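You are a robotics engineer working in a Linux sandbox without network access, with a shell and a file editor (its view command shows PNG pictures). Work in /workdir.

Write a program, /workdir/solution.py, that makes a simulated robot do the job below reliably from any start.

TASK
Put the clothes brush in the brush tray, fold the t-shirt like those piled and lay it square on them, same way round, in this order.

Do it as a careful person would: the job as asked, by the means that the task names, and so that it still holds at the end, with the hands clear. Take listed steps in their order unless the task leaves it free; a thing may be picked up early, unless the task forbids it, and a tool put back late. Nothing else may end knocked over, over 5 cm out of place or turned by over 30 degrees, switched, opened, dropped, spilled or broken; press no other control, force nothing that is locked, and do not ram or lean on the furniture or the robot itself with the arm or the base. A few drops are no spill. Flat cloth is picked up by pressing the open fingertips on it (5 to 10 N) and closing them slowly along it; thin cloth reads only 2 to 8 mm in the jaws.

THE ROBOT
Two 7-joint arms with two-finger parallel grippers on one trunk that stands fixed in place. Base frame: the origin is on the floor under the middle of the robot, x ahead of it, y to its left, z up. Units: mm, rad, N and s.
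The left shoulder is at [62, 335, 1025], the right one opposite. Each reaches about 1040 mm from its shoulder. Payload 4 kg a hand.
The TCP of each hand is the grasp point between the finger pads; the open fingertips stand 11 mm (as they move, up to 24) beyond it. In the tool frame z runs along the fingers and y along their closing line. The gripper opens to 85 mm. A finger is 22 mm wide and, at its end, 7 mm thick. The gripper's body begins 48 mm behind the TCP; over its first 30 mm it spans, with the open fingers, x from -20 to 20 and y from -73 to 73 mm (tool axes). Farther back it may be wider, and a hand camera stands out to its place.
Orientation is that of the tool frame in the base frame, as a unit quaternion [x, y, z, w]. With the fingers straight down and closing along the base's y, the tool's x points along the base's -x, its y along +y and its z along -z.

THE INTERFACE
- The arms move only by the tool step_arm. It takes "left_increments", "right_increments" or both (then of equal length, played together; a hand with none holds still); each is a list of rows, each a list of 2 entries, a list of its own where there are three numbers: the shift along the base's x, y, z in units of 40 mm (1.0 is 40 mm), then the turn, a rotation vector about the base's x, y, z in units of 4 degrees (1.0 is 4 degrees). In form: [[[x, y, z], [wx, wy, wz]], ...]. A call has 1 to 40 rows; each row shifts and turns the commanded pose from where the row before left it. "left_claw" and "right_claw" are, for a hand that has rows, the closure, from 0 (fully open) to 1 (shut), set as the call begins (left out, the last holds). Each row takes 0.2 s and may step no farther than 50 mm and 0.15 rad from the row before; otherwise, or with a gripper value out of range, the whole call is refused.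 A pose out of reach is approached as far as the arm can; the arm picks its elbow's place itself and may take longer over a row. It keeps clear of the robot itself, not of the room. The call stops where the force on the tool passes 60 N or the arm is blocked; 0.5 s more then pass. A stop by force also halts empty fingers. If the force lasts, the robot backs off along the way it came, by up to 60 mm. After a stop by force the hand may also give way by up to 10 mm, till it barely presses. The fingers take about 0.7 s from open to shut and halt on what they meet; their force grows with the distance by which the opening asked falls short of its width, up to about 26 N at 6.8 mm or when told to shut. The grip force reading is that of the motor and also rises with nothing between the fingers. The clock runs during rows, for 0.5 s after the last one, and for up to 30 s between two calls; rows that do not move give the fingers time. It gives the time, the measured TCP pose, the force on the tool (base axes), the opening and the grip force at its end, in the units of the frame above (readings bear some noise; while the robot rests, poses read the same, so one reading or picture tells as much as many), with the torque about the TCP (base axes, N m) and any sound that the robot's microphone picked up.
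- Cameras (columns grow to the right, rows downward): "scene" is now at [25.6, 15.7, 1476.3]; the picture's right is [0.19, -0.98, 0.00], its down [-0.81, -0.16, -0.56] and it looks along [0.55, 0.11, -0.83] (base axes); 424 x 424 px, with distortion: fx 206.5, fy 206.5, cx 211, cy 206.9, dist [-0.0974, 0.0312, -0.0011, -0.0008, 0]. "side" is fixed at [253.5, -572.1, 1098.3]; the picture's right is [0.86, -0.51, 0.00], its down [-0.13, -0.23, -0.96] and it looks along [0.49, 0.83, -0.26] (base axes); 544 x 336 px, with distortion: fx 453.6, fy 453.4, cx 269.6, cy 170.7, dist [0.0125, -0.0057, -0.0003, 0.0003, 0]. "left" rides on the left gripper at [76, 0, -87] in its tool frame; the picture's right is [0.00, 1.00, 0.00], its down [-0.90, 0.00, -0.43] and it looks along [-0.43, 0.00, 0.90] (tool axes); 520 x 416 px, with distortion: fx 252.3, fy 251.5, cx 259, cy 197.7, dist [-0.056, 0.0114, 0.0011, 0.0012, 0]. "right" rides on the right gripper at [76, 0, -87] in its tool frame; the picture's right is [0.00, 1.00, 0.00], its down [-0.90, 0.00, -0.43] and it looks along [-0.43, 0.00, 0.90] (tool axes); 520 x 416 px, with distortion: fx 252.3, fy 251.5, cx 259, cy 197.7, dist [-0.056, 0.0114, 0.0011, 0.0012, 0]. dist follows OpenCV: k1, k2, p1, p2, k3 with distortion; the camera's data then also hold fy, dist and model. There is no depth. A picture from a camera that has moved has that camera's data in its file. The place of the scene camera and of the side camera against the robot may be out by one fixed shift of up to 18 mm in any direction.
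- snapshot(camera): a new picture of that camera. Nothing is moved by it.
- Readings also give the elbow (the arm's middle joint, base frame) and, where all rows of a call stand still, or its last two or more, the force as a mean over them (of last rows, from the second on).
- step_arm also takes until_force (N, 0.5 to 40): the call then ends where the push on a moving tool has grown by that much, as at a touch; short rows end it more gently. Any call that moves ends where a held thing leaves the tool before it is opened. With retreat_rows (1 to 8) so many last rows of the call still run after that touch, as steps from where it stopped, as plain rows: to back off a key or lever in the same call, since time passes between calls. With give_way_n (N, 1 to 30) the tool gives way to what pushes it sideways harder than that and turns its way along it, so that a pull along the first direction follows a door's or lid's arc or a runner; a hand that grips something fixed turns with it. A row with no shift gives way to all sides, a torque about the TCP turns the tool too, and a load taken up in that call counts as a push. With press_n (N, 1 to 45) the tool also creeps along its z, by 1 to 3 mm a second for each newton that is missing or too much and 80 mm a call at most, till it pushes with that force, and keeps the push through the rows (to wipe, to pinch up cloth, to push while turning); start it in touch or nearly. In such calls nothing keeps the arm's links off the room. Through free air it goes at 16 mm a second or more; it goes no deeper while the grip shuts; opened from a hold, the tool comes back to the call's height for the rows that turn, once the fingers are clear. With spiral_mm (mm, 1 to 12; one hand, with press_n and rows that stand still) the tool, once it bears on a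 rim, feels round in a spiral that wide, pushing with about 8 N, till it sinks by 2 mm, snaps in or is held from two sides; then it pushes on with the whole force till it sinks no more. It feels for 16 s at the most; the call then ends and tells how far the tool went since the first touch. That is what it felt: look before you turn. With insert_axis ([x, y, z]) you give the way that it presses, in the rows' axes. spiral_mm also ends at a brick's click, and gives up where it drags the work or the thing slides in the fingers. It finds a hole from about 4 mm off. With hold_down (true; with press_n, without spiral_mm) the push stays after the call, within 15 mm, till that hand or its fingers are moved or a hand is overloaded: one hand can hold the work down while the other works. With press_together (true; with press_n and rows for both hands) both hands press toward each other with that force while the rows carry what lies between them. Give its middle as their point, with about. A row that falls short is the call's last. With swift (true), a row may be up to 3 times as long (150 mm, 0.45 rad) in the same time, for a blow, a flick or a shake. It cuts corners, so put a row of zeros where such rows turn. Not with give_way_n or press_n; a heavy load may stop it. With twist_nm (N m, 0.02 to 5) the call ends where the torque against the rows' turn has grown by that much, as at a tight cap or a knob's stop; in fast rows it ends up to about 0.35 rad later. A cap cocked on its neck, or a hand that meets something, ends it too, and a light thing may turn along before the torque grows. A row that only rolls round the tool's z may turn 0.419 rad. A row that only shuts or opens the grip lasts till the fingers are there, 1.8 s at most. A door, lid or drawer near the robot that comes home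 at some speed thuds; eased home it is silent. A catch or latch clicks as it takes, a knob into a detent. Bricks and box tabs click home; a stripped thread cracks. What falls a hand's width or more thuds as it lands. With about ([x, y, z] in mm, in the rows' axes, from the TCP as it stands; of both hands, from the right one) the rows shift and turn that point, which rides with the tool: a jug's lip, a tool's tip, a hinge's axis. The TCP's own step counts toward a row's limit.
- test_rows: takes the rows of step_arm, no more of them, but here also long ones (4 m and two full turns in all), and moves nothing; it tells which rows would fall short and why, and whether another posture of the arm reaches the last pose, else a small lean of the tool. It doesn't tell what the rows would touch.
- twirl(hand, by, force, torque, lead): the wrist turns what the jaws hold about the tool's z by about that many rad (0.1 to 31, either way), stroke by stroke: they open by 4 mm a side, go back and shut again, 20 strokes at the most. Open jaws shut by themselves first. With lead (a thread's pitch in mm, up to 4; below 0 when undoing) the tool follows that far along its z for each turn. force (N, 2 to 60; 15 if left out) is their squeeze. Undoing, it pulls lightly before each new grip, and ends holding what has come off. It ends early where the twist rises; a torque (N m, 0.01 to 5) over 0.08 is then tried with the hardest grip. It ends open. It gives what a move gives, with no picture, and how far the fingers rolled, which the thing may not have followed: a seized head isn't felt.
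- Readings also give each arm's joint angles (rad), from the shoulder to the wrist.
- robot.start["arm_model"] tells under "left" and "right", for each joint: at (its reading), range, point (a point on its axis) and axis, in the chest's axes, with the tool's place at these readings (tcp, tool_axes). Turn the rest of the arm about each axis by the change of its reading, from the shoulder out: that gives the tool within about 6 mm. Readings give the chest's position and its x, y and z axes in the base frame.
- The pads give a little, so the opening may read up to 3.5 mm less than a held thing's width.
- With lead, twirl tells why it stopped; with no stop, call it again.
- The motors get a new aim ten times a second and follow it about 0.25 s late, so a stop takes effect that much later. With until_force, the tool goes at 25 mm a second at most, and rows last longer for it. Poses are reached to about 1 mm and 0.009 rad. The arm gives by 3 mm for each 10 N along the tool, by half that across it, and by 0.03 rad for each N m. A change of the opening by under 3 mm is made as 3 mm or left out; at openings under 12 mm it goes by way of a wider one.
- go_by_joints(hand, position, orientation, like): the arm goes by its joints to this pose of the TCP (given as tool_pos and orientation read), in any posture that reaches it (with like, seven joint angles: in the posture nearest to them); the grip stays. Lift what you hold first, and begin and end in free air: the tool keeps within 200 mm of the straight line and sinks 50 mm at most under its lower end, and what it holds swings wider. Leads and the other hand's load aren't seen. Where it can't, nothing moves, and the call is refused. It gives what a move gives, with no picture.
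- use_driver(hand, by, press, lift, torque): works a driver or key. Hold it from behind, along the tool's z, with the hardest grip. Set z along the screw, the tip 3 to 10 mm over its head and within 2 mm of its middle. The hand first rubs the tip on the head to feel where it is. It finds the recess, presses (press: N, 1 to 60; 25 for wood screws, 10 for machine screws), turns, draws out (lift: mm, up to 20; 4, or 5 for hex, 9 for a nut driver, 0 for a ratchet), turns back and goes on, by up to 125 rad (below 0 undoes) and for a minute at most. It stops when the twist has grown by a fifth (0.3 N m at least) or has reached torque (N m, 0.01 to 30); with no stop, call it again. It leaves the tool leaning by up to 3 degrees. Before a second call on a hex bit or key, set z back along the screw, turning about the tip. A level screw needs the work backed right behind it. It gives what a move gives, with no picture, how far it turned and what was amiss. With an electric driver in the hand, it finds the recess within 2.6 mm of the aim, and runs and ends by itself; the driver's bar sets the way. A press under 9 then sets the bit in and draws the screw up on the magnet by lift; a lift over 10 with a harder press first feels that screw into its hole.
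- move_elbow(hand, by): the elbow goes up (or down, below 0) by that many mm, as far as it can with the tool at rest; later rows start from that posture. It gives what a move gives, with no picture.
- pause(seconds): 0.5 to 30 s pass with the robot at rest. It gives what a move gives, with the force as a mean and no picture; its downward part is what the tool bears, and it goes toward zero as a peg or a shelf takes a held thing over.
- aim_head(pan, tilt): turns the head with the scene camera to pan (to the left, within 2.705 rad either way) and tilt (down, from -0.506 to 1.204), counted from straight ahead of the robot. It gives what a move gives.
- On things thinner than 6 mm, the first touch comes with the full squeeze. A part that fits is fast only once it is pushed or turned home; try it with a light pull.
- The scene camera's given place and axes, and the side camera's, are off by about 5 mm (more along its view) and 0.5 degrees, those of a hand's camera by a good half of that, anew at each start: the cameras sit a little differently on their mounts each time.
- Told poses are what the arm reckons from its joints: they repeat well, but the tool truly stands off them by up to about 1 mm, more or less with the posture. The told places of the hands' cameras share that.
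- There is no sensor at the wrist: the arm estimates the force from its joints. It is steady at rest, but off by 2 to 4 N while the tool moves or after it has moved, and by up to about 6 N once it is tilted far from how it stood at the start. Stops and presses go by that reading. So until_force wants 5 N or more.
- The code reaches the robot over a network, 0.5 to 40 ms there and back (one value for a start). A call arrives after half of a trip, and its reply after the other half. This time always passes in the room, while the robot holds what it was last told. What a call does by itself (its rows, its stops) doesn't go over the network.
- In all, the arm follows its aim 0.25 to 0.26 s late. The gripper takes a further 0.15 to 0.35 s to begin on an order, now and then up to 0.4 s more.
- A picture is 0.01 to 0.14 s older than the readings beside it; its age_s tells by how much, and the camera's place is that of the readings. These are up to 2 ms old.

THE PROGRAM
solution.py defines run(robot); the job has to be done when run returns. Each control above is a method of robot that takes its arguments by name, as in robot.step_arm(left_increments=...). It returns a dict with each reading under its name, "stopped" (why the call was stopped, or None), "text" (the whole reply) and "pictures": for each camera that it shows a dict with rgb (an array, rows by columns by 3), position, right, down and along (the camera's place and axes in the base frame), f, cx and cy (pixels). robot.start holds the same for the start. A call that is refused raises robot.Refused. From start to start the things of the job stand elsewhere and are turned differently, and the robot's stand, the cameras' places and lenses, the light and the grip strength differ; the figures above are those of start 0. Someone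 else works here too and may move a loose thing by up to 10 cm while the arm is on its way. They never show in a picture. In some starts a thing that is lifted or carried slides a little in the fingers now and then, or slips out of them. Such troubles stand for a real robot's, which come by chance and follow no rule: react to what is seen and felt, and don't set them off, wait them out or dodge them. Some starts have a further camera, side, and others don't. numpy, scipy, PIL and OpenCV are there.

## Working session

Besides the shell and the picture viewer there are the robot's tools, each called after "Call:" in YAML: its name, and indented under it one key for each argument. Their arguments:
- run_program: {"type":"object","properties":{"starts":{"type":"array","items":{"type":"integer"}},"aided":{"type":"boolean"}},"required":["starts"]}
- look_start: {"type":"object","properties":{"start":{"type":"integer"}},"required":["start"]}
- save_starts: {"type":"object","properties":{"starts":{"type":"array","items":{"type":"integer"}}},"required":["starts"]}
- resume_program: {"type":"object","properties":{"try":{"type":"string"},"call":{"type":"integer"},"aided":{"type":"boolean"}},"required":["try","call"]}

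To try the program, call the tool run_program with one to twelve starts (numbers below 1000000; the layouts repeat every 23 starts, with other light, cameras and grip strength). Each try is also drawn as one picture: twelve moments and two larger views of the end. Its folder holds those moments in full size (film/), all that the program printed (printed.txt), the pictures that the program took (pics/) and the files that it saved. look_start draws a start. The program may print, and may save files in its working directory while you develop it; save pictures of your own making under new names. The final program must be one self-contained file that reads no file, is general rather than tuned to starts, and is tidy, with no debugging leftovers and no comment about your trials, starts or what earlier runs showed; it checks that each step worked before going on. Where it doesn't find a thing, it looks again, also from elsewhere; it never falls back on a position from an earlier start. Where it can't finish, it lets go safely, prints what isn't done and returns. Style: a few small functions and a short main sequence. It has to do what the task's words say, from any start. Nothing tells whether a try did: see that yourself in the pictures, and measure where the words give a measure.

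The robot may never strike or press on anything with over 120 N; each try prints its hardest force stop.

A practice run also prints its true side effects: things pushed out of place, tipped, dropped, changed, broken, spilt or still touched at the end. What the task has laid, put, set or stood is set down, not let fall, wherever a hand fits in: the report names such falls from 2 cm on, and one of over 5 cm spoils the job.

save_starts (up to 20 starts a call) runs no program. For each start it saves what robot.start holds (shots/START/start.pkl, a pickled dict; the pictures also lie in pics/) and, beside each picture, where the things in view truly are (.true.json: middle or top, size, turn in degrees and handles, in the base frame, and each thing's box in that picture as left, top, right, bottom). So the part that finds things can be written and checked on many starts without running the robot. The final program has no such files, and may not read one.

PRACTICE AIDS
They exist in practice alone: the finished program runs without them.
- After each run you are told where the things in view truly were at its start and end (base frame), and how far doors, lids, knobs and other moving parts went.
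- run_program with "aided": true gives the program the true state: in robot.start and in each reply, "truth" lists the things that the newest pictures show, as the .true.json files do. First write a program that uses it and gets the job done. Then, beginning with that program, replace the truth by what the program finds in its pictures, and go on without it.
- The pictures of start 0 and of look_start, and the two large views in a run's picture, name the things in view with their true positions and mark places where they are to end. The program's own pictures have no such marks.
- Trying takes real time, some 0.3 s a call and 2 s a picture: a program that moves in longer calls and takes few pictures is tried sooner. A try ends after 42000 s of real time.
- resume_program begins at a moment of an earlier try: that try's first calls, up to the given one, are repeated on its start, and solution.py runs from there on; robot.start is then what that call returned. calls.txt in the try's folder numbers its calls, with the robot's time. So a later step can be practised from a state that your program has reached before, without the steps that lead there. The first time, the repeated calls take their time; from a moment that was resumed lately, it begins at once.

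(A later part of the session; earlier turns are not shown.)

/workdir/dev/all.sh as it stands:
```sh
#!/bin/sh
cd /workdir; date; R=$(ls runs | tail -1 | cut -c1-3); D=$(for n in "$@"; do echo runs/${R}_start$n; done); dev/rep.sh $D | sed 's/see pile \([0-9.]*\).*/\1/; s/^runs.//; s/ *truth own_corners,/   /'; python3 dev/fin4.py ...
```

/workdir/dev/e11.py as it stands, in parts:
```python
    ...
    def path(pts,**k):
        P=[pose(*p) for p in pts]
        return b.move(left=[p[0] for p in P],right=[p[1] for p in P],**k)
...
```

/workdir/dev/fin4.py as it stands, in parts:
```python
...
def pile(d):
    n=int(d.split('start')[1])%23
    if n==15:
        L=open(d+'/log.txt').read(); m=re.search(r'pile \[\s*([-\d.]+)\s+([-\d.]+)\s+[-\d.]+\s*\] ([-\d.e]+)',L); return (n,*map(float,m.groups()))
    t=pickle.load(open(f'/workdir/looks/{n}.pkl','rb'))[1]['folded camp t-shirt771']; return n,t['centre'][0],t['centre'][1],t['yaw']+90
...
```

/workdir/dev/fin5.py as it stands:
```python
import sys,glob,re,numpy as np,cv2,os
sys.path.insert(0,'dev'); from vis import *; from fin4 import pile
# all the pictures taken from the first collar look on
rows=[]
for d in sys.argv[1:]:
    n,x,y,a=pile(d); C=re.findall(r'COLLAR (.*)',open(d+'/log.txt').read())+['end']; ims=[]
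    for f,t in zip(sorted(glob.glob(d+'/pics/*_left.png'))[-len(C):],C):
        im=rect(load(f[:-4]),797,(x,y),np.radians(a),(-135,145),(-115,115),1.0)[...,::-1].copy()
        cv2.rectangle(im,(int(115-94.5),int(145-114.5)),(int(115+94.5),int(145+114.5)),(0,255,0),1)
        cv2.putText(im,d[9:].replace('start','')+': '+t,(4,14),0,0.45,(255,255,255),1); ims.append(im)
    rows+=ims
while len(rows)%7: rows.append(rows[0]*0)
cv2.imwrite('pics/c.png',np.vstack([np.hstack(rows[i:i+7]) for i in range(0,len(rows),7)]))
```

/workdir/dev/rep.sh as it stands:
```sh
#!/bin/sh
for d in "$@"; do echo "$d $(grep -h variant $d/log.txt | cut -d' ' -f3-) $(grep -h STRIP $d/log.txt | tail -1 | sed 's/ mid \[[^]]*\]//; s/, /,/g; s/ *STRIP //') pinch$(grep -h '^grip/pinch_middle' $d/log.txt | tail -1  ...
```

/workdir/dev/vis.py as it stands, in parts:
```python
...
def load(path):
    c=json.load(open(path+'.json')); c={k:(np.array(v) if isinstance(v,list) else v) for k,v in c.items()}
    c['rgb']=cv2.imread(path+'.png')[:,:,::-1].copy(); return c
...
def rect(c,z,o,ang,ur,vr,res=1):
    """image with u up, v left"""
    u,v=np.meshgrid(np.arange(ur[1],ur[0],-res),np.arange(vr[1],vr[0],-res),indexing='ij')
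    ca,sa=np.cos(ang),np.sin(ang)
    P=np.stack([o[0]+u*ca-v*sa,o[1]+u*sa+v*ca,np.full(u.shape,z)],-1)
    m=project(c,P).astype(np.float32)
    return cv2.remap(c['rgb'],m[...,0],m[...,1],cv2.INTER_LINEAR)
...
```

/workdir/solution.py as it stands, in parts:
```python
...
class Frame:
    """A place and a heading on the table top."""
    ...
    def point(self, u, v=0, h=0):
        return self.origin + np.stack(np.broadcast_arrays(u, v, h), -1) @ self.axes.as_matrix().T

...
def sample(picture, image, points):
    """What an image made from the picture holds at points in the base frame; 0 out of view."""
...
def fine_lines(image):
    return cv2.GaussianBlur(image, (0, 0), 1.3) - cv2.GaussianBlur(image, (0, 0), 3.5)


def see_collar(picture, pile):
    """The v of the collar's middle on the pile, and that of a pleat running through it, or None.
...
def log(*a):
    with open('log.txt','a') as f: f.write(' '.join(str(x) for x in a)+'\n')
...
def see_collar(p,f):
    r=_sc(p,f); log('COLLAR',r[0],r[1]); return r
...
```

Call:
run_program:
  starts: [37,41,56,3,5,12,13,16,17,20,21,22]
  aided: true

```text
start 37: the program ran to its end; ended at 201 s after 116 calls; force stops 0; side effects: none; picture: runs/041_start37/film.png
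truly, at the start (base frame, mm): clothes brush middle [688.0, -88.0, 754.0], turned 13.0 degrees; brush tray top [720.0, -232.0, 744.0], turned -34.0 degrees; orange camp t-shirt middle [760.0, 140.0, 742.0], its own corners (two of the hem, then the upper outer ends) [[531.0, 310.0, 742.0], [526.0, -23.0, 742.0], [871.0, -114.0, 743.0], [879.0, 391.0, 743.0]], the middle of its top edge [963.0, 137.0, 742.0], 100% lying open; brush tray middle [720.0, -232.0, 754.0], turned -34.0 degrees
truly, at the end (base frame, mm): clothes brush middle [721.0, -234.0, 758.0], turned -34.0 degrees; brush tray top [720.0, -232.0, 744.0], turned -34.0 degrees; orange camp t-shirt middle [654.0, 533.0, 795.0], its own corners (two of the hem, then the upper outer ends) [[748.0, 557.0, 792.0], [755.0, 531.0, 790.0], [671.0, 599.0, 798.0], [698.0, 484.0, 791.0]], the middle of its top edge [763.0, 548.0, 790.0], 25% lying open; folded camp t-shirt middle [659.0, 527.0, 771.0], turned -82.0 degrees; folded camp t-shirt middle [661.0, 524.0, 750.0], turned -85.0 degrees; brush tray middle [720.0, -232.0, 754.0], turned -34.0 degrees

start 41: the program ran to its end; ended at 210 s after 114 calls; force stops 0; side effects: none; picture: runs/041_start41/film.png
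truly, at the start (base frame, mm): clothes brush middle [625.0, -28.0, 754.0], turned -8.0 degrees; brush tray top [631.0, -175.0, 744.0], turned 39.0 degrees; orange camp t-shirt middle [767.0, 203.0, 742.0], its own corners (two of the hem, then the upper outer ends) [[536.0, 369.0, 742.0], [535.0, 36.0, 742.0], [882.0, -50.0, 743.0], [882.0, 455.0, 743.0]], the middle of its top edge [970.0, 203.0, 742.0], 100% lying open; brush tray middle [631.0, -175.0, 754.0], turned 39.0 degrees
truly, at the end (base frame, mm): clothes brush middle [633.0, -173.0, 758.0], turned 39.0 degrees; brush tray top [631.0, -175.0, 744.0], turned 39.0 degrees; orange camp t-shirt middle [680.0, 622.0, 794.0], its own corners (two of the hem, then the upper outer ends) [[763.0, 607.0, 798.0], [777.0, 588.0, 793.0], [729.0, 661.0, 798.0], [702.0, 560.0, 793.0]], the middle of its top edge [787.0, 587.0, 790.0], 26% lying open; folded camp t-shirt middle [692.0, 619.0, 771.0], turned -108.0 degrees; folded camp t-shirt middle [687.0, 613.0, 750.0], turned -111.0 degrees; brush tray middle [631.0, -175.0, 754.0], turned 39.0 degrees

start 56: the program ran to its end; ended at 194 s after 107 calls; force stops 0; side effects: none; picture: runs/041_start56/film.png
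truly, at the start (base frame, mm): clothes brush middle [693.0, 130.0, 754.0], turned -8.0 degrees; brush tray top [665.0, -57.0, 744.0], turned 47.0 degrees; orange camp t-shirt middle [731.0, 349.0, 742.0], its own corners (two of the hem, then the upper outer ends) [[475.0, 475.0, 742.0], [531.0, 147.0, 742.0], [887.0, 120.0, 743.0], [802.0, 617.0, 743.0]], the middle of its top edge [931.0, 383.0, 742.0], 100% lying open; brush tray middle [665.0, -57.0, 754.0], turned 47.0 degrees
truly, at the end (base frame, mm): clothes brush middle [666.0, -56.0, 758.0], turned 48.0 degrees; brush tray top [665.0, -57.0, 744.0], turned 47.0 degrees; orange camp t-shirt middle [553.0, 705.0, 795.0], its own corners (two of the hem, then the upper outer ends) [[639.0, 737.0, 797.0], [648.0, 701.0, 793.0], [581.0, 766.0, 798.0], [586.0, 675.0, 790.0]], the middle of its top edge [663.0, 712.0, 783.0], 26% lying open; folded camp t-shirt middle [563.0, 695.0, 771.0], turned -83.0 degrees; folded camp t-shirt middle [563.0, 684.0, 750.0], turned -86.0 degrees; brush tray middle [665.0, -57.0, 754.0], turned 47.0 degrees

start 3: the program ran to its end; ended at 206 s after 126 calls; force stops 0; side effects: none; picture: runs/041_start3/film.png
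truly, at the start (base frame, mm): clothes brush middle [636.0, -42.0, 754.0], turned 30.0 degrees; brush tray top [724.0, -218.0, 744.0], turned 23.0 degrees; orange camp t-shirt middle [757.0, 196.0, 742.0], its own corners (two of the hem, then the upper outer ends) [[501.0, 323.0, 742.0], [554.0, -5.0, 742.0], [910.0, -35.0, 743.0], [830.0, 463.0, 743.0]], the middle of its top edge [957.0, 228.0, 742.0], 100% lying open; brush tray middle [724.0, -218.0, 754.0], turned 23.0 degrees
truly, at the end (base frame, mm): clothes brush middle [724.0, -218.0, 758.0], turned 23.0 degrees; brush tray top [724.0, -218.0, 744.0], turned 23.0 degrees; orange camp t-shirt middle [640.0, 606.0, 797.0], its own corners (two of the hem, then the upper outer ends) [[690.0, 688.0, 794.0], [744.0, 657.0, 790.0], [642.0, 661.0, 806.0], [698.0, 564.0, 783.0]], the middle of its top edge [735.0, 660.0, 791.0], 25% lying open; folded camp t-shirt middle [649.0, 603.0, 771.0], turned -60.0 degrees; folded camp t-shirt middle [652.0, 597.0, 750.0], turned -63.0 degrees; brush tray middle [724.0, -218.0, 754.0], turned 23.0 degrees

start 5: the program ran to its end; ended at 157 s after 86 calls; force stops 0; side effects: none; picture: runs/041_start5/film.png
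truly, at the start (base frame, mm): clothes brush middle [650.0, -92.0, 754.0], turned -6.0 degrees; brush tray top [682.0, -252.0, 744.0], turned -4.0 degrees; orange camp t-shirt middle [744.0, 159.0, 742.0], its own corners (two of the hem, then the upper outer ends) [[491.0, 291.0, 742.0], [539.0, -39.0, 742.0], [894.0, -75.0, 743.0], [822.0, 425.0, 743.0]], the middle of its top edge [945.0, 187.0, 742.0], 100% lying open; brush tray middle [682.0, -252.0, 754.0], turned -4.0 degrees
truly, at the end (base frame, mm): clothes brush middle [686.0, -253.0, 758.0], turned -4.0 degrees; brush tray top [682.0, -252.0, 744.0], turned -4.0 degrees; orange camp t-shirt middle [636.0, 534.0, 795.0], its own corners (two of the hem, then the upper outer ends) [[715.0, 539.0, 798.0], [749.0, 531.0, 790.0], [661.0, 597.0, 800.0], [684.0, 474.0, 784.0]], the middle of its top edge [747.0, 560.0, 783.0], 26% lying open; folded camp t-shirt middle [656.0, 536.0, 771.0], turned -79.0 degrees; folded camp t-shirt middle [657.0, 528.0, 750.0], turned -82.0 degrees; brush tray middle [682.0, -252.0, 754.0], turned -4.0 degrees

start 12: the program ran to its end; ended at 168 s after 86 calls; force stops 0; side effects: none; picture: runs/041_start12/film.png
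truly, at the start (base frame, mm): clothes brush middle [677.0, -49.0, 754.0], turned 8.0 degrees; brush tray top [701.0, -202.0, 744.0], turned 38.0 degrees; orange camp t-shirt middle [749.0, 189.0, 742.0], its own corners (two of the hem, then the upper outer ends) [[496.0, 322.0, 742.0], [542.0, -8.0, 742.0], [897.0, -45.0, 743.0], [828.0, 455.0, 743.0]], the middle of its top edge [950.0, 217.0, 742.0], 100% lying open; brush tray middle [701.0, -202.0, 754.0], turned 38.0 degrees; folded camp t-shirt middle [648.0, 581.0, 771.0], turned -93.0 degrees; folded camp t-shirt middle [646.0, 568.0, 750.0], turned -95.0 degrees
truly, at the end (base frame, mm): clothes brush middle [701.0, -203.0, 758.0], turned 37.0 degrees; brush tray top [701.0, -202.0, 744.0], turned 38.0 degrees; orange camp t-shirt middle [633.0, 585.0, 795.0], its own corners (two of the hem, then the upper outer ends) [[725.0, 585.0, 803.0], [739.0, 568.0, 796.0], [669.0, 639.0, 799.0], [665.0, 520.0, 789.0]], the middle of its top edge [744.0, 587.0, 791.0], 26% lying open; folded camp t-shirt middle [648.0, 581.0, 771.0], turned -93.0 degrees; folded camp t-shirt middle [646.0, 568.0, 750.0], turned -95.0 degrees; brush tray middle [701.0, -202.0, 754.0], turned 38.0 degrees

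start 13: the program ran to its end; ended at 182 s after 100 calls; force stops 0; side effects: none; picture: runs/041_start13/film.png
truly, at the start (base frame, mm): clothes brush middle [623.0, 0.0, 754.0], turned 11.0 degrees; brush tray top [634.0, -180.0, 744.0], turned -13.0 degrees; orange camp t-shirt middle [735.0, 208.0, 742.0], its own corners (two of the hem, then the upper outer ends) [[488.0, 351.0, 742.0], [521.0, 20.0, 742.0], [874.0, -32.0, 743.0], [825.0, 470.0, 743.0]], the middle of its top edge [937.0, 228.0, 742.0], 100% lying open; brush tray middle [634.0, -180.0, 754.0], turned -13.0 degrees
truly, at the end (base frame, mm): clothes brush middle [637.0, -181.0, 758.0], turned -13.0 degrees; brush tray top [634.0, -180.0, 744.0], turned -13.0 degrees; orange camp t-shirt middle [672.0, 636.0, 794.0], its own corners (two of the hem, then the upper outer ends) [[750.0, 645.0, 792.0], [757.0, 620.0, 796.0], [719.0, 689.0, 799.0], [705.0, 566.0, 785.0]], the middle of its top edge [784.0, 619.0, 783.0], 27% lying open; folded camp t-shirt middle [691.0, 632.0, 771.0], turned -97.0 degrees; folded camp t-shirt middle [688.0, 621.0, 750.0], turned -100.0 degrees; brush tray middle [634.0, -180.0, 754.0], turned -13.0 degrees

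start 16: the program ran to its end; ended at 194 s after 109 calls; force stops 0; side effects: none; picture: runs/041_start16/film.png
truly, at the start (base frame, mm): clothes brush middle [708.0, -63.0, 754.0], turned -11.0 degrees; brush tray top [637.0, -230.0, 744.0], turned 21.0 degrees; orange camp t-shirt middle [757.0, 180.0, 742.0], its own corners (two of the hem, then the upper outer ends) [[517.0, 335.0, 742.0], [533.0, 3.0, 742.0], [883.0, -67.0, 743.0], [860.0, 437.0, 743.0]], the middle of its top edge [959.0, 189.0, 742.0], 100% lying open; folded camp t-shirt middle [627.0, 537.0, 771.0], turned -91.0 degrees; brush tray middle [637.0, -230.0, 754.0], turned 21.0 degrees; folded camp t-shirt middle [626.0, 525.0, 750.0], turned -94.0 degrees
truly, at the end (base frame, mm): clothes brush middle [638.0, -229.0, 758.0], turned 23.0 degrees; brush tray top [637.0, -230.0, 744.0], turned 21.0 degrees; orange camp t-shirt middle [612.0, 545.0, 795.0], its own corners (two of the hem, then the upper outer ends) [[691.0, 560.0, 797.0], [715.0, 541.0, 796.0], [643.0, 608.0, 797.0], [654.0, 485.0, 789.0]], the middle of its top edge [732.0, 545.0, 792.0], 27% lying open; folded camp t-shirt middle [629.0, 549.0, 771.0], turned -84.0 degrees; folded camp t-shirt middle [630.0, 542.0, 750.0], turned -87.0 degrees; brush tray middle [637.0, -230.0, 754.0], turned 21.0 degrees

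start 17: the program ran to its end; ended at 226 s after 135 calls; force stops 0; side effects: none; picture: runs/041_start17/film.png
truly, at the start (base frame, mm): clothes brush middle [655.0, -91.0, 754.0], turned 2.0 degrees; brush tray top [654.0, -212.0, 744.0], turned -10.0 degrees; orange camp t-shirt middle [738.0, 186.0, 742.0], its own corners (two of the hem, then the upper outer ends) [[495.0, 336.0, 742.0], [519.0, 4.0, 742.0], [870.0, -57.0, 743.0], [835.0, 446.0, 743.0]], the middle of its top edge [940.0, 201.0, 742.0], 100% lying open; brush tray middle [654.0, -212.0, 754.0], turned -10.0 degrees
truly, at the end (base frame, mm): clothes brush middle [656.0, -211.0, 758.0], turned -10.0 degrees; brush tray top [654.0, -212.0, 744.0], turned -10.0 degrees; orange camp t-shirt middle [692.0, 590.0, 796.0], its own corners (two of the hem, then the upper outer ends) [[773.0, 619.0, 799.0], [794.0, 593.0, 783.0], [760.0, 615.0, 809.0], [701.0, 536.0, 782.0]], the middle of its top edge [799.0, 551.0, 783.0], 27% lying open; folded camp t-shirt middle [692.0, 591.0, 771.0], turned -94.0 degrees; folded camp t-shirt middle [690.0, 577.0, 750.0], turned -97.0 degrees; brush tray middle [654.0, -212.0, 754.0], turned -10.0 degrees
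Not done: the t-shirt doesn't lie square on the pile

start 20: the program ran to its end; ended at 191 s after 100 calls; force stops 0; side effects: none; picture: runs/041_start20/film.png
truly, at the start (base frame, mm): clothes brush middle [597.0, -10.0, 754.0], turned 10.0 degrees; brush tray top [675.0, -140.0, 744.0], turned 17.0 degrees; orange camp t-shirt middle [730.0, 231.0, 742.0], its own corners (two of the hem, then the upper outer ends) [[479.0, 366.0, 742.0], [522.0, 35.0, 742.0], [877.0, -4.0, 743.0], [811.0, 496.0, 743.0]], the middle of its top edge [931.0, 258.0, 742.0], 100% lying open; brush tray middle [675.0, -140.0, 754.0], turned 17.0 degrees; folded camp t-shirt middle [636.0, 602.0, 771.0], turned -81.0 degrees; folded camp t-shirt middle [636.0, 594.0, 750.0], turned -84.0 degrees
truly, at the end (base frame, mm): clothes brush middle [676.0, -139.0, 758.0], turned 17.0 degrees; brush tray top [675.0, -140.0, 744.0], turned 17.0 degrees; orange camp t-shirt middle [622.0, 605.0, 795.0], its own corners (two of the hem, then the upper outer ends) [[699.0, 639.0, 791.0], [717.0, 620.0, 795.0], [649.0, 668.0, 803.0], [676.0, 554.0, 791.0]], the middle of its top edge [738.0, 617.0, 787.0], 27% lying open; folded camp t-shirt middle [635.0, 606.0, 771.0], turned -79.0 degrees; folded camp t-shirt middle [637.0, 599.0, 750.0], turned -82.0 degrees; brush tray middle [675.0, -140.0, 754.0], turned 17.0 degrees

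start 21: the program ran to its end; ended at 200 s after 114 calls; force stops 0; side effects: none; picture: runs/041_start21/film.png
truly, at the start (base frame, mm): clothes brush middle [676.0, -89.0, 754.0], turned -1.0 degrees; brush tray top [682.0, -225.0, 744.0], turned -5.0 degrees; orange camp t-shirt middle [746.0, 174.0, 742.0], its own corners (two of the hem, then the upper outer ends) [[490.0, 300.0, 742.0], [544.0, -28.0, 742.0], [900.0, -56.0, 743.0], [817.0, 442.0, 743.0]], the middle of its top edge [945.0, 207.0, 742.0], 100% lying open; brush tray middle [682.0, -225.0, 754.0], turned -5.0 degrees
truly, at the end (base frame, mm): clothes brush middle [685.0, -225.0, 758.0], turned -6.0 degrees; brush tray top [682.0, -225.0, 744.0], turned -5.0 degrees; orange camp t-shirt middle [690.0, 585.0, 796.0], its own corners (two of the hem, then the upper outer ends) [[757.0, 621.0, 796.0], [774.0, 603.0, 793.0], [715.0, 645.0, 801.0], [748.0, 538.0, 785.0]], the middle of its top edge [806.0, 598.0, 790.0], 26% lying open; folded camp t-shirt middle [703.0, 584.0, 771.0], turned -79.0 degrees; folded camp t-shirt middle [703.0, 575.0, 750.0], turned -82.0 degrees; brush tray middle [682.0, -225.0, 754.0], turned -5.0 degrees

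start 22: the program ran to its end; ended at 188 s after 107 calls; force stops 0; side effects: none; picture: runs/041_start22/film.png
truly, at the start (base frame, mm): clothes brush middle [677.0, 38.0, 754.0], turned -9.0 degrees; brush tray top [673.0, -84.0, 744.0], turned 17.0 degrees; orange camp t-shirt middle [719.0, 303.0, 742.0], its own corners (two of the hem, then the upper outer ends) [[454.0, 411.0, 742.0], [532.0, 87.0, 742.0], [889.0, 84.0, 743.0], [771.0, 575.0, 743.0]], the middle of its top edge [916.0, 350.0, 742.0], 100% lying open; brush tray middle [673.0, -84.0, 754.0], turned 17.0 degrees
truly, at the end (base frame, mm): clothes brush middle [673.0, -84.0, 758.0], turned 17.0 degrees; brush tray top [673.0, -84.0, 744.0], turned 17.0 degrees; orange camp t-shirt middle [596.0, 712.0, 795.0], its own corners (two of the hem, then the upper outer ends) [[680.0, 760.0, 800.0], [732.0, 693.0, 776.0], [613.0, 766.0, 802.0], [638.0, 656.0, 787.0]], the middle of its top edge [698.0, 731.0, 789.0], 26% lying open; folded camp t-shirt middle [591.0, 711.0, 771.0], turned -80.0 degrees; folded camp t-shirt middle [592.0, 699.0, 750.0], turned -82.0 degrees; brush tray middle [673.0, -84.0, 754.0], turned 17.0 degrees
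```

```bash
cd /workdir && dev/all.sh 37 41 56 3 5 12 13 16 17 20 21 22
```

```text
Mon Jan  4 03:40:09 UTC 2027
041_start37 - w [173,173,176,178,178,177,176] u -1 479 logo -1.4 flaps [[4,13,2],[4,-19,1],[347,60,12],[341,-62,1],[429,5,2]] 762.0 pinch w6.8 
   [[92,17,52],[96,-9,50],[22,70,58],[33,-48,51]] neck,[106,6,50] centre,[-4,7,55] 815.0 0.25  1.0 -6; 17.0 -2; 6.0 -21; 31.5; 6.5;   0.74
041_start41 - w [171,170,174,176,175,174,173] u 3 479 logo 2.1 flaps [[4,7,2],[1,-25,2],[345,59,12],[338,-66,1],[429,4,2]] 762.0 pinch w7.6 
   [[71,11,58],[90,-3,53],[22,51,58],[28,-53,53]] neck,[100,-1,50] centre,[-12,-1,54] 814.0 0.26  -16.0 -28; 28.5 48; 27.5 55; 24.5 5; 1.5;   0.83
041_start56 - w [170,169,171,174,172,174,171] u 2 479 logo 0.3 flaps [[8,14,2],[-1,-21,1],[347,62,10],[341,-68,1],[431,-4,2]] 762.0 pinch w5.0 
   [[81,32,57],[85,-4,53],[27,68,58],[20,-23,50]] neck,[101,5,43] centre,[-9,11,55] 816.0 0.26  -16.0 -31; 7.0 7.0; 14.5; 3.0;   0.77
041_start3 - w [174,172,176,179,178,180,177] u 0 445 logo 3.5 flaps [[4,11,2],[8,-21,2],[345,55,9],[336,-67,1],[431,8,2]] 762.0 pinch w7.9 
   [[78,53,54],[109,-1,50],[23,54,66],[23,-58,43]] neck,[103,6,51] centre,[-6,7,57] 824.0 0.25  -4.5 -5; 21.0 21.0; 20.0; 8.5; 5.0;   0.82
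041_start5 - w [170,172,172,172,172,174,174] u 1 442 logo 3.7 flaps [[4,6,2],[4,-25,2],[347,56,10],[339,-75,1],[430,5,2]] 761.0 pinch w8.4 
   [[58,-8,58],[90,-23,50],[17,59,60],[16,-66,44]] neck,[94,6,43] centre,[-20,2,55] 816.0 0.26  6.5;   0.81
041_start12 - w [171,172,174,174,172,173,174] u 0 442 logo 4.4 flaps [[2,9,2],[1,-24,1],[343,55,6],[335,-75,1],[430,5,2]] 762.0 pinch w7.6 
   [[77,8,63],[92,-8,56],[18,59,59],[20,-60,49]] neck,[96,11,51] centre,[-15,3,55] 814.0 0.26  2.5;   0.82
041_start13 - w [173,174,176,175,172,171,172] u 0 443 logo 5.2 flaps [[3,7,2],[4,-25,1],[350,56,8],[335,-75,1],[430,6,2]] 762.0 pinch w7.6 
   [[57,20,52],[67,-4,56],[21,60,59],[22,-64,45]] neck,[94,-2,43] centre,[-19,2,54] 817.0 0.27  -7.5 -35; -10.0; 3.0;   0.75
041_start16 - w [169,169,172,173,171,169,170] u 1 479 logo 0.4 flaps [[8,5,2],[5,-27,2],[342,65,11],[340,-68,1],[433,-2,2]] 763.0 pinch w7.2 
   [[63,4,57],[85,-17,56],[20,57,57],[18,-66,49]] neck,[102,-15,52] centre,[-17,-2,55] 815.0 0.27  -9.5 -33; 34.0 7; 15.5; 5.5;   0.78
041_start17 - w [171,174,177,182,185,189,191] u 4 438 logo 4.0 flaps [[5,12,2],[11,-28,1],[365,27,5],[345,-57,1],[430,-4,2]] 761.0 pinch w4.3 Not done: the t-shirt doesn't lie square on the pile
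   [[79,34,59],[102,9,43],[66,29,69],[13,-54,42]] neck,[110,-32,43] centre,[0,-1,56] 821.0 0.27  0.5 -27; -5.5 -19; 9.5; 12.5; 6.0 27; 5.5;   0.72
041_start20 - w [173,171,172,176,174,172,172] u 0 479 logo 0.1 flaps [[10,11,2],[5,-23,2],[347,66,10],[343,-65,1],[432,0,2]] 763.0 pinch w7.1 
   [[69,20,51],[83,-2,55],[26,58,63],[30,-59,51]] neck,[103,-9,47] centre,[-13,1,55] 814.0 0.27  -31.5 -44; 1.0 1.0; -3.0;   0.77
041_start21 - w [173,174,175,175,176,176,177] u 2 440 logo 0.6 flaps [[5,17,2],[1,-34,2],[344,57,6],[341,-65,1],[431,-2,2]] 763.0 pinch w5.6 
   [[60,26,56],[73,5,53],[23,58,61],[35,-54,45]] neck,[104,-6,50] centre,[-13,3,56] 819.0 0.26  -20.0 -47; -12.5 -34; -3.5 -30; 13.5 -14; 2.5 -25;   0.74
041_start22 - w [175,175,180,180,178,177,174] u 2 441 logo 0.7 flaps [[4,22,2],[4,-24,2],[341,58,9],[337,-68,1],[430,-1,2]] 761.0 pinch w6.7 
   [[96,33,60],[136,-42,36],[31,50,62],[37,-62,47]] neck,[109,1,49] centre,[5,0,55] 821.0 0.26  14.0 38; -12.0 -39; 10.0; 2.0;   0.74
```

View /workdir/pics/f.png

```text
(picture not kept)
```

```bash
cd /workdir && python3 dev/fin5.py runs/041_start{37,41,16,17,21,22}
```

```text
(no output)
```

View /workdir/pics/c.png

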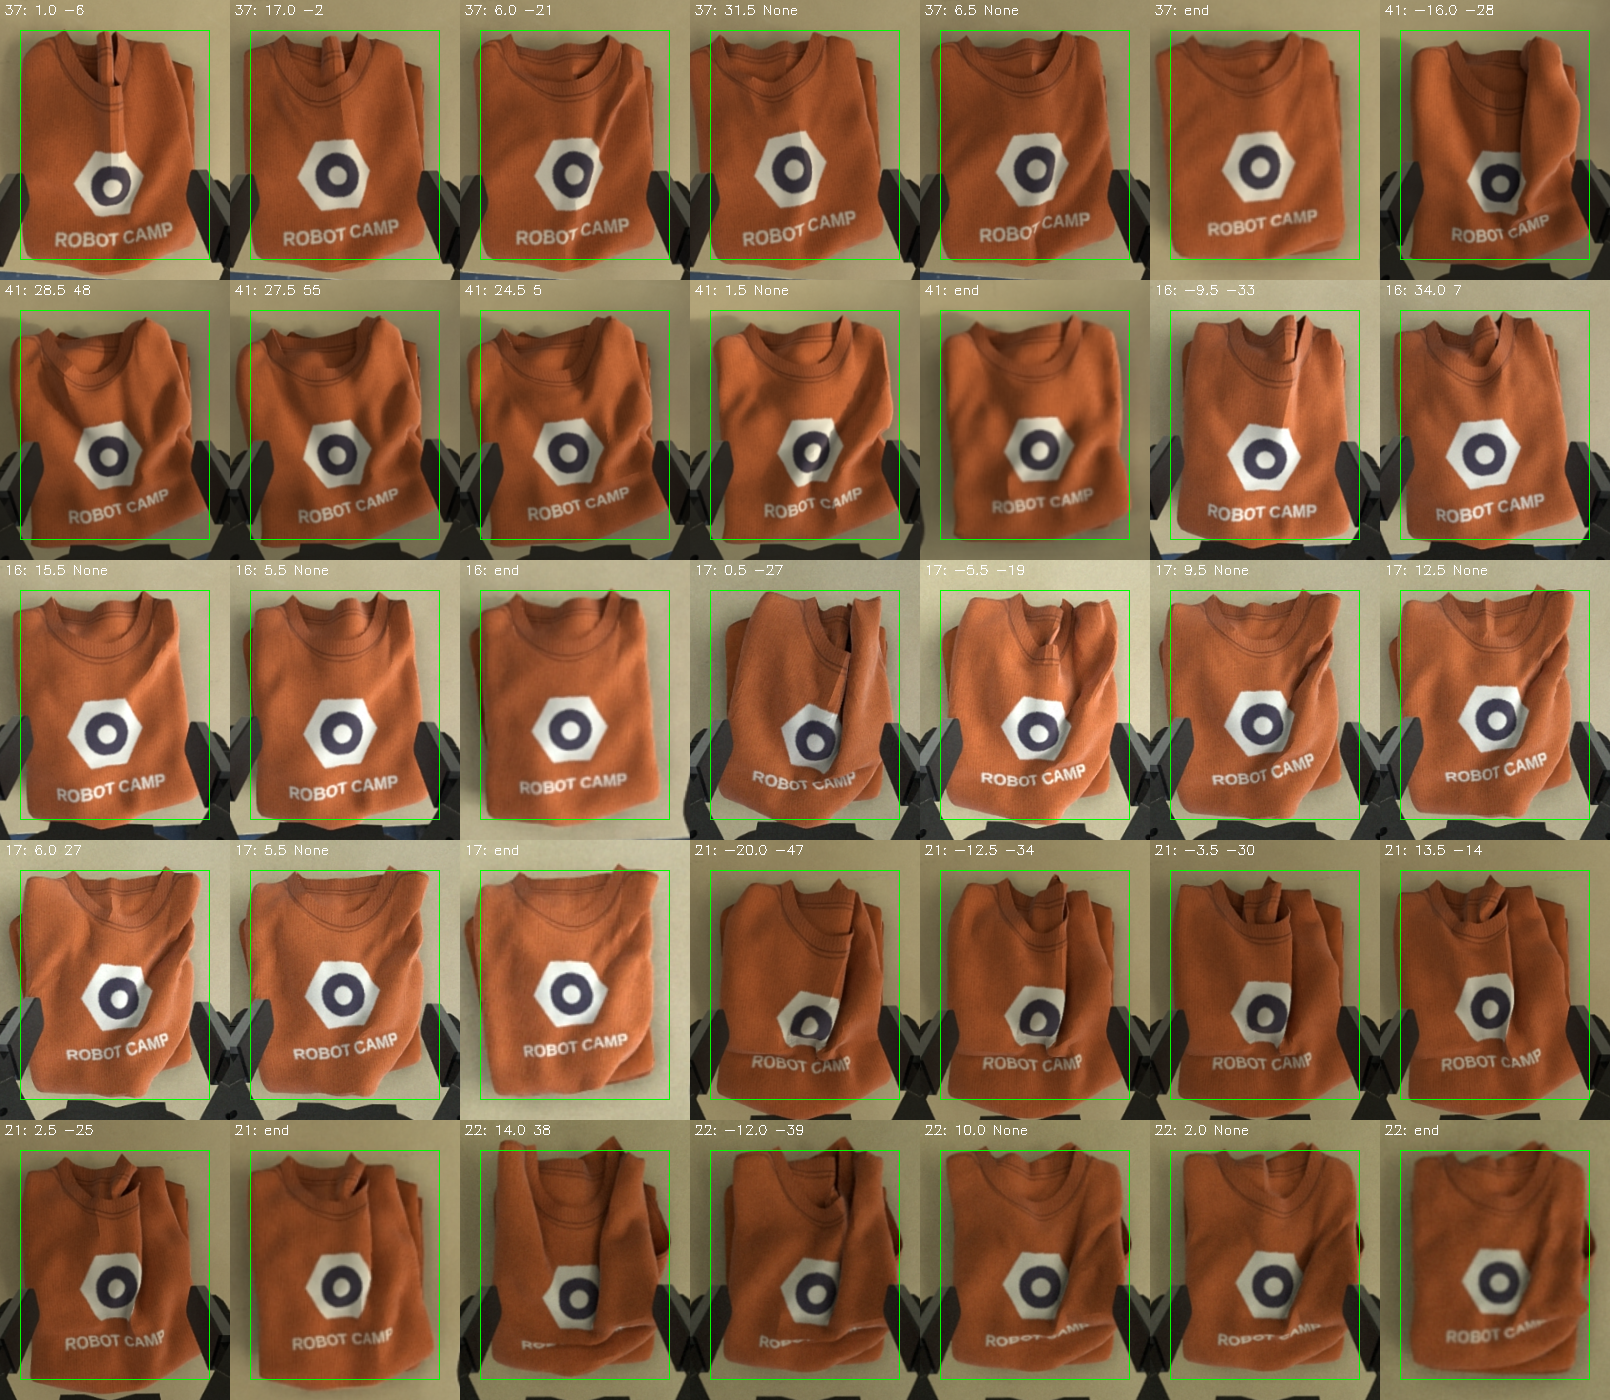

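```bash
cd /workdir && cat dev/hang.py; ls runs/041_start21/pics | grep png | tr '\n' ' '; ls runs/041_start21/film
```

```text
import sys,glob,re,numpy as np,cv2
sys.path.insert(0,'dev'); from vis import *
out=sys.argv[1]; k=int(sys.argv[2]); ims=[]
for d in sys.argv[3:]:
    L=open(d+'/log.txt').read(); m=re.search(r'pile \[\s*([-\d.]+)\s+([-\d.]+)\s+[-\d.]+\s*\] ([-\d.e]+)',L); x,y,a=map(float,m.groups()); a=np.radians(a)
    f=sorted(glob.glob(d+'/pics/*_right.png'))[k]; c=load(f[:-4])
    u,v=project(c,[x+175*np.cos(a),y+175*np.sin(a),860]).astype(int)
    im=c['rgb'][max(0,v-50):v+50,u-42:u+42,::-1]; im=cv2.resize(im,(266,316),interpolation=cv2.INTER_CUBIC)
    cv2.putText(im,d[5:],(5,15),0,0.5,(255,255,255),1)
    ims.append(im)
while len(ims)%6: ims.append(ims[0]*0)
cv2.imwrite(out,np.vstack([np.hstack(ims[i:i+6]) for i in range(0,len(ims),6)]))
000_left.png 000_right.png 000_scene.png 000_side.png 006_right.png 008_right.png 010_right.png 013_right.png 015_right.png 017_right.png 020_right.png 022_right.png 034_right.png 037_right.png 039_right.png 041_left.png 044_left.png 046_left.png 048_left.png 051_left.png 053_left.png 056_right.png 070_left.png 071_right.png 073_left.png 093_right.png 101_left.png 109_left.png 117_left.png 124_left.png 132_left.png 137_left.png 00_0s.png
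01_16s.png
02_30s.png
03_50s.png
04_64s.png
05_82s.png
06_101s.png
07_116s.png
08_131s.png
09_157s.png
10_177s.png
11_200s.png
```

```bash
cd /workdir && python3 dev/hang.py pics/h1.png -1 runs/041_start{5,12,17,21,22,41} runs/040_start{14,2,4,12,37,41}; python3 dev/hang.py pics/h2.png -2 runs/039_start{8,19,31,41,37,56}; python3 -c "
import cv2,numpy as np
cv2.imwrite('pics/c.png',np.vstack([cv2.imread('pics/h1.png'),cv2.imread('pics/h2.png')]))"; for r in 039 040 041; do for d in runs/${r}_start*; do echo -n "$(basename $d | sed s/start//) "; grep -h '^grip/pinch_middle' $d/log.txt | sed 's/.*| l \[[^,]*,[^,]*, \([0-9.]*\)\] F\[[^,]*,[^,]*, \([-0-9.]*\)\] w\([0-9.]*\).*/\1,\2/' | tr '\n' ' '; grep -h '^grip/pinch_middle' $d/log.txt | tail -1 | grep -o ' w[0-9][0-9.]* g[0-9.]*'; done; done
```

```text
039_14 762.0,9.5 766.4,10.1 768.7,6.7 797.5,-0.7 762.5,9.9 767.1,8.1 769.3,7.4  w7.5 g31.0
039_19 761.6,9.6 766.5,9.5 768.9,6.9 798.2,0.0 762.4,9.7 767.4,9.6 769.6,6.3  w9.2 g22.6
039_31 761.1,8.5 765.8,9.5 768.0,8.7 796.9,0.0 761.2,10.1 766.1,10.0 768.8,6.7  w7.4 g34.7
039_34 761.1,7.7 765.7,9.9 767.6,8.1 798.1,0.0 762.3,8.8 766.9,8.7 769.3,7.2  w8.0 g22.3
039_37 761.6,8.2 766.5,7.6 768.6,6.9 797.4,0.2 763.2,9.4 767.9,7.8 770.1,7.5  w8.4 g30.8
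039_38 761.3,7.7 765.8,9.1 768.3,8.5 797.9,0.5 762.4,7.6 766.4,10.1 769.4,7.0  w6.7 g13.6
039_41 761.7,8.6 765.9,9.7 768.4,8.0 798.1,0.4 762.6,9.8 767.0,8.7 769.4,7.5  w7.2 g20.8
039_42 762.1,8.6 766.2,8.4 768.6,8.8 797.4,0.3 762.5,10.7 767.3,8.2 769.9,7.2  w7.3 g20.5
039_46 761.7,9.5 766.2,8.7 768.6,7.4 798.9,0.5 762.5,9.5 767.1,9.9 769.5,6.2  w7.2 g25.9
039_56 761.7,8.5 766.6,8.5 768.7,6.9 797.6,-1.7 762.0,8.7 766.9,9.7 769.3,7.1  w8.2 g19.4
039_65 761.4,7.3 765.8,10.1 768.0,8.3 797.3,-0.2 761.2,6.3 766.3,11.1 768.7,7.0  w8.1 g15.7
039_8 762.7,11.7 766.8,8.4 769.1,7.2 797.9,0.1 763.6,9.0 768.1,6.9 770.2,7.3  w8.1 g18.8
040_1 761.7,9.8 766.3,9.2 768.7,7.9 796.3,-1.9 762.2,8.8 766.6,10.4 769.4,7.0  w6.8 g22.1
040_12 761.6,6.6 765.8,8.8 768.1,7.1 798.5,1.6 761.7,9.7 765.9,8.5 768.9,7.9  w8.4 g23.6
040_14 761.9,6.8 766.6,8.7 768.5,8.3 796.1,-1.3 762.2,8.5 767.3,7.8 769.5,7.2  w7.5 g19.0
040_2 762.4,8.8 766.9,7.9 769.1,7.1 797.6,-1.5 762.1,10.5 767.3,11.4 769.9,6.0  w7.5 g26.2
040_3 761.5,9.1 766.3,8.9 768.7,6.6 796.8,0.4 762.0,9.1 766.5,8.8 769.4,7.6  w7.6 g15.9
040_37 762.3,8.4 767.0,13.0 769.2,6.2 797.1,-0.4 762.8,8.9 767.6,8.8 769.8,7.2  w6.8 g24.2
040_4 761.7,8.6 766.9,10.2 768.6,10.7 796.9,-0.7 762.5,9.5 767.5,9.3 769.9,7.4  w8.4 g21.8
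040_41 761.9,8.7 766.5,9.9 768.7,6.9 797.5,0.1 762.4,11.2 767.1,8.6 769.9,6.6  w7.6 g26.4
040_5 761.9,9.5 766.9,7.9 768.9,9.1 797.5,-1.4 762.4,9.3 767.5,9.1 769.7,6.5  w7.5 g15.9
040_56 761.8,8.3 766.1,9.4 768.3,9.3 797.6,-1.3 762.4,11.4 767.3,8.5 769.3,7.0  w6.9 g21.3
040_7 761.9,7.7 766.3,9.2 768.4,8.3 796.4,-0.6 762.6,9.3 766.9,8.2 769.5,7.0  w6.7 g24.3
040_9 761.7,10.3 766.0,9.8 768.7,7.6 797.6,0.8 761.9,11.3 767.0,8.9 769.4,7.6  w8.1 g16.2
041_12 759.9,10.9 764.6,8.8 766.3,8.2 799.7,3.6 761.8,9.4 766.3,7.9 769.2,7.8  w7.6 g19.9
041_13 761.4,9.3 765.8,9.6 767.9,7.4 798.1,-1.9 762.9,9.0 767.7,9.0 770.1,6.3  w7.6 g35.2
041_16 760.5,10.7 764.5,9.1 766.7,7.5 797.2,1.4 761.7,9.6 766.6,9.8 769.3,6.9  w7.2 g12.2
041_17 760.3,7.1 765.0,8.5 766.9,7.9 796.8,0.3 763.2,6.7 766.9,7.6 768.6,6.8  w4.3 g24.2
041_20 761.3,6.8 765.7,7.6 767.7,9.7 796.8,-1.5 763.1,7.8 767.9,8.2 770.1,7.1  w7.1 g10.5
041_21 761.6,10.1 766.2,7.5 768.1,8.0 797.3,-1.8 762.4,10.9 768.2,8.7 770.0,6.9  w5.6 g27.2
041_22 760.1,6.1 764.6,8.3 766.3,7.6 798.9,0.0 762.5,7.8 766.6,8.9 769.3,6.6  w6.7 g19.1
041_3 761.0,6.4 765.2,8.2 767.1,8.5 796.6,0.3 762.2,9.2 766.7,9.2 769.2,7.2  w7.9 g29.8
041_37 760.8,5.3 765.4,9.0 767.1,8.3 796.8,-0.5 763.3,8.9 767.4,8.3 770.1,7.9  w6.8 g21.7
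041_41 761.3,9.8 765.7,8.8 767.5,7.7 798.3,0.5 762.8,9.1 767.4,7.8 769.7,6.9  w7.6 g17.7
041_5 761.2,8.2 765.6,9.5 767.8,7.5 797.5,-1.3 762.8,8.8 767.0,9.0 769.7,7.1  w8.4 g21.7
041_56 760.2,7.6 764.7,8.3 766.6,7.5 797.6,-0.5 762.1,8.4 766.9,9.6 769.2,7.0  w5.0 g41.0
```

View /workdir/pics/c.png

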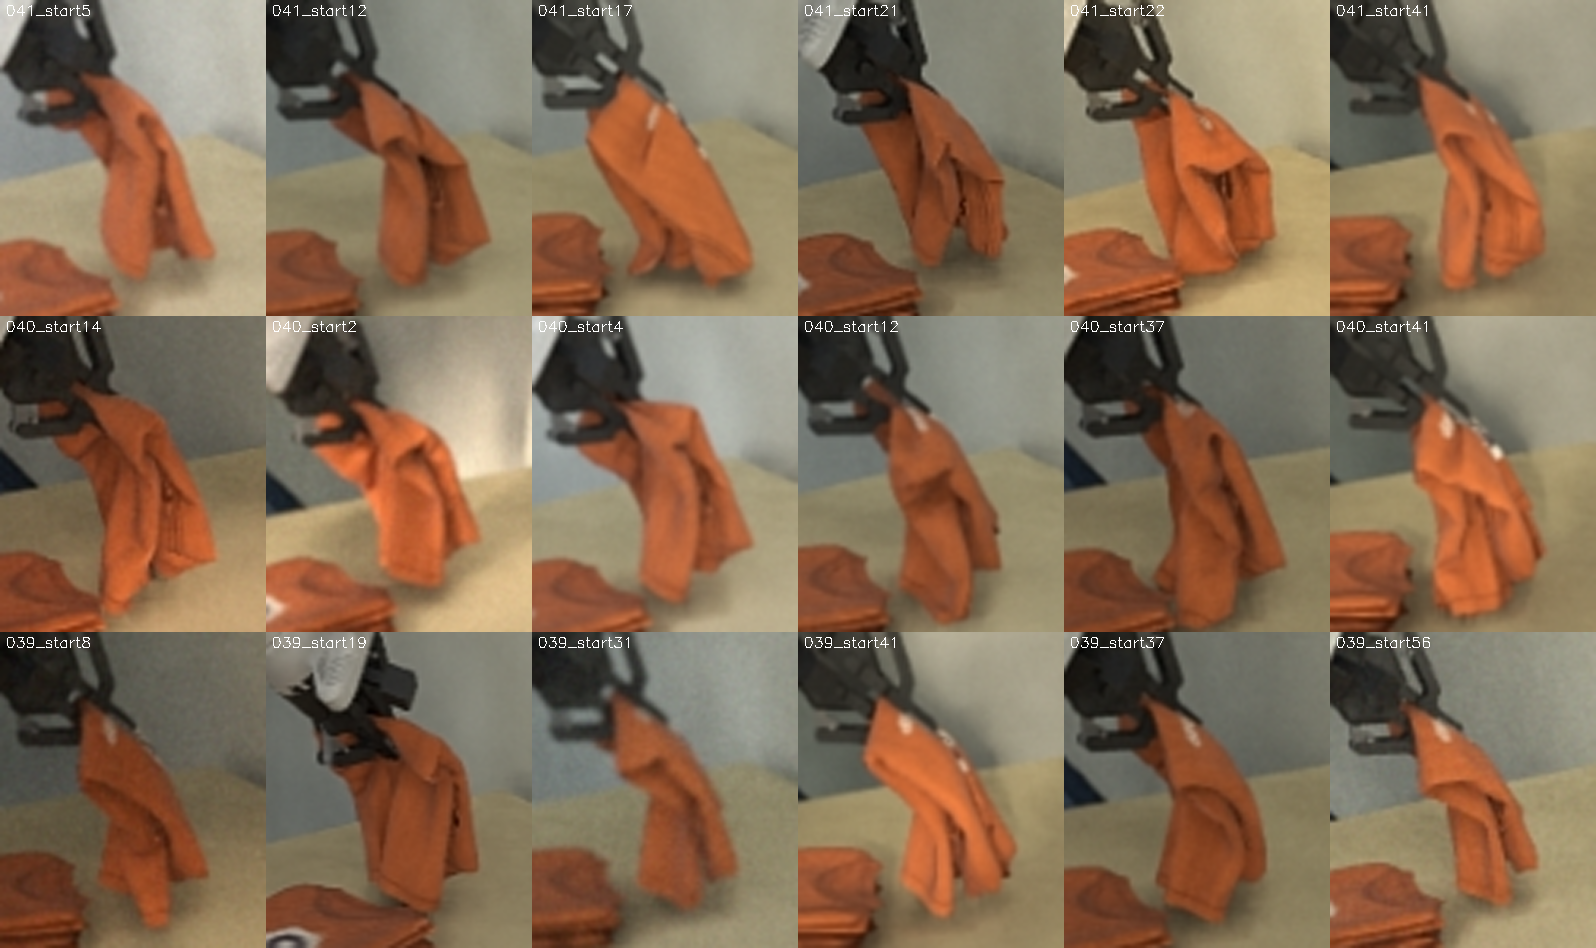

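```bash
cd /workdir && cat > dev/col5.py <<'E'
import sys,glob,re,numpy as np,cv2,os
sys.path.insert(0,'dev'); sys.path.insert(0,'.'); from vis import *; from fin4 import pile
import solution as S
S.log=lambda *a:None
ims=[]
for d in sys.argv[1:]:
    _,x,y,a=pile(d); C=re.findall(r'COLLAR (.*)',open(d+'/log.txt').read())
    for f in sorted(glob.glob(d+'/pics/*_left.png'))[-len(C)-1:-1]:
        c=load(f[:-4]); im=rect(c,797,(x,y),np.radians(a),(-10,130),(-110,110),1.0)[...,::-1].copy()
        P=S.Frame((x,y),a); mid,_=S.see_collar(c,P)
        us, vs = np.arange(-5, 126), np.arange(-125, 126)
        level = np.log(c["rgb"].sum(-1, dtype=np.float32) + 12)
        F=S.fine_lines(S.sample(c, level, P.point(us[:, None], vs, 57)))
        A=S.gaussian_filter1d(abs(cv2.blur(F,(1,15))),4,axis=1)[30:85]
        pr=np.percentile(A,35,axis=0)*(abs(vs-mid)<50)*(abs(vs)<55)
        p=vs[pr.argmax()]
        for v,col in ((mid,(0,255,0)),(p,(255,0,0))): cv2.line(im,(int(110-v),20),(int(110-v),40),col,1)
        cv2.putText(im,d[5:].replace('start','')+' m %d s %d'%(mid,pr.max()*1000),(4,12),0,0.45,(0,0,0),1)
        ims.append(im)
while len(ims)%7: ims.append(ims[0]*0)
cv2.imwrite('pics/c.png',np.vstack([np.hstack(ims[i:i+7]) for i in range(0,len(ims),7)]))
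E
python3 dev/col5.py runs/041_start*
```

```text
(no output)
```

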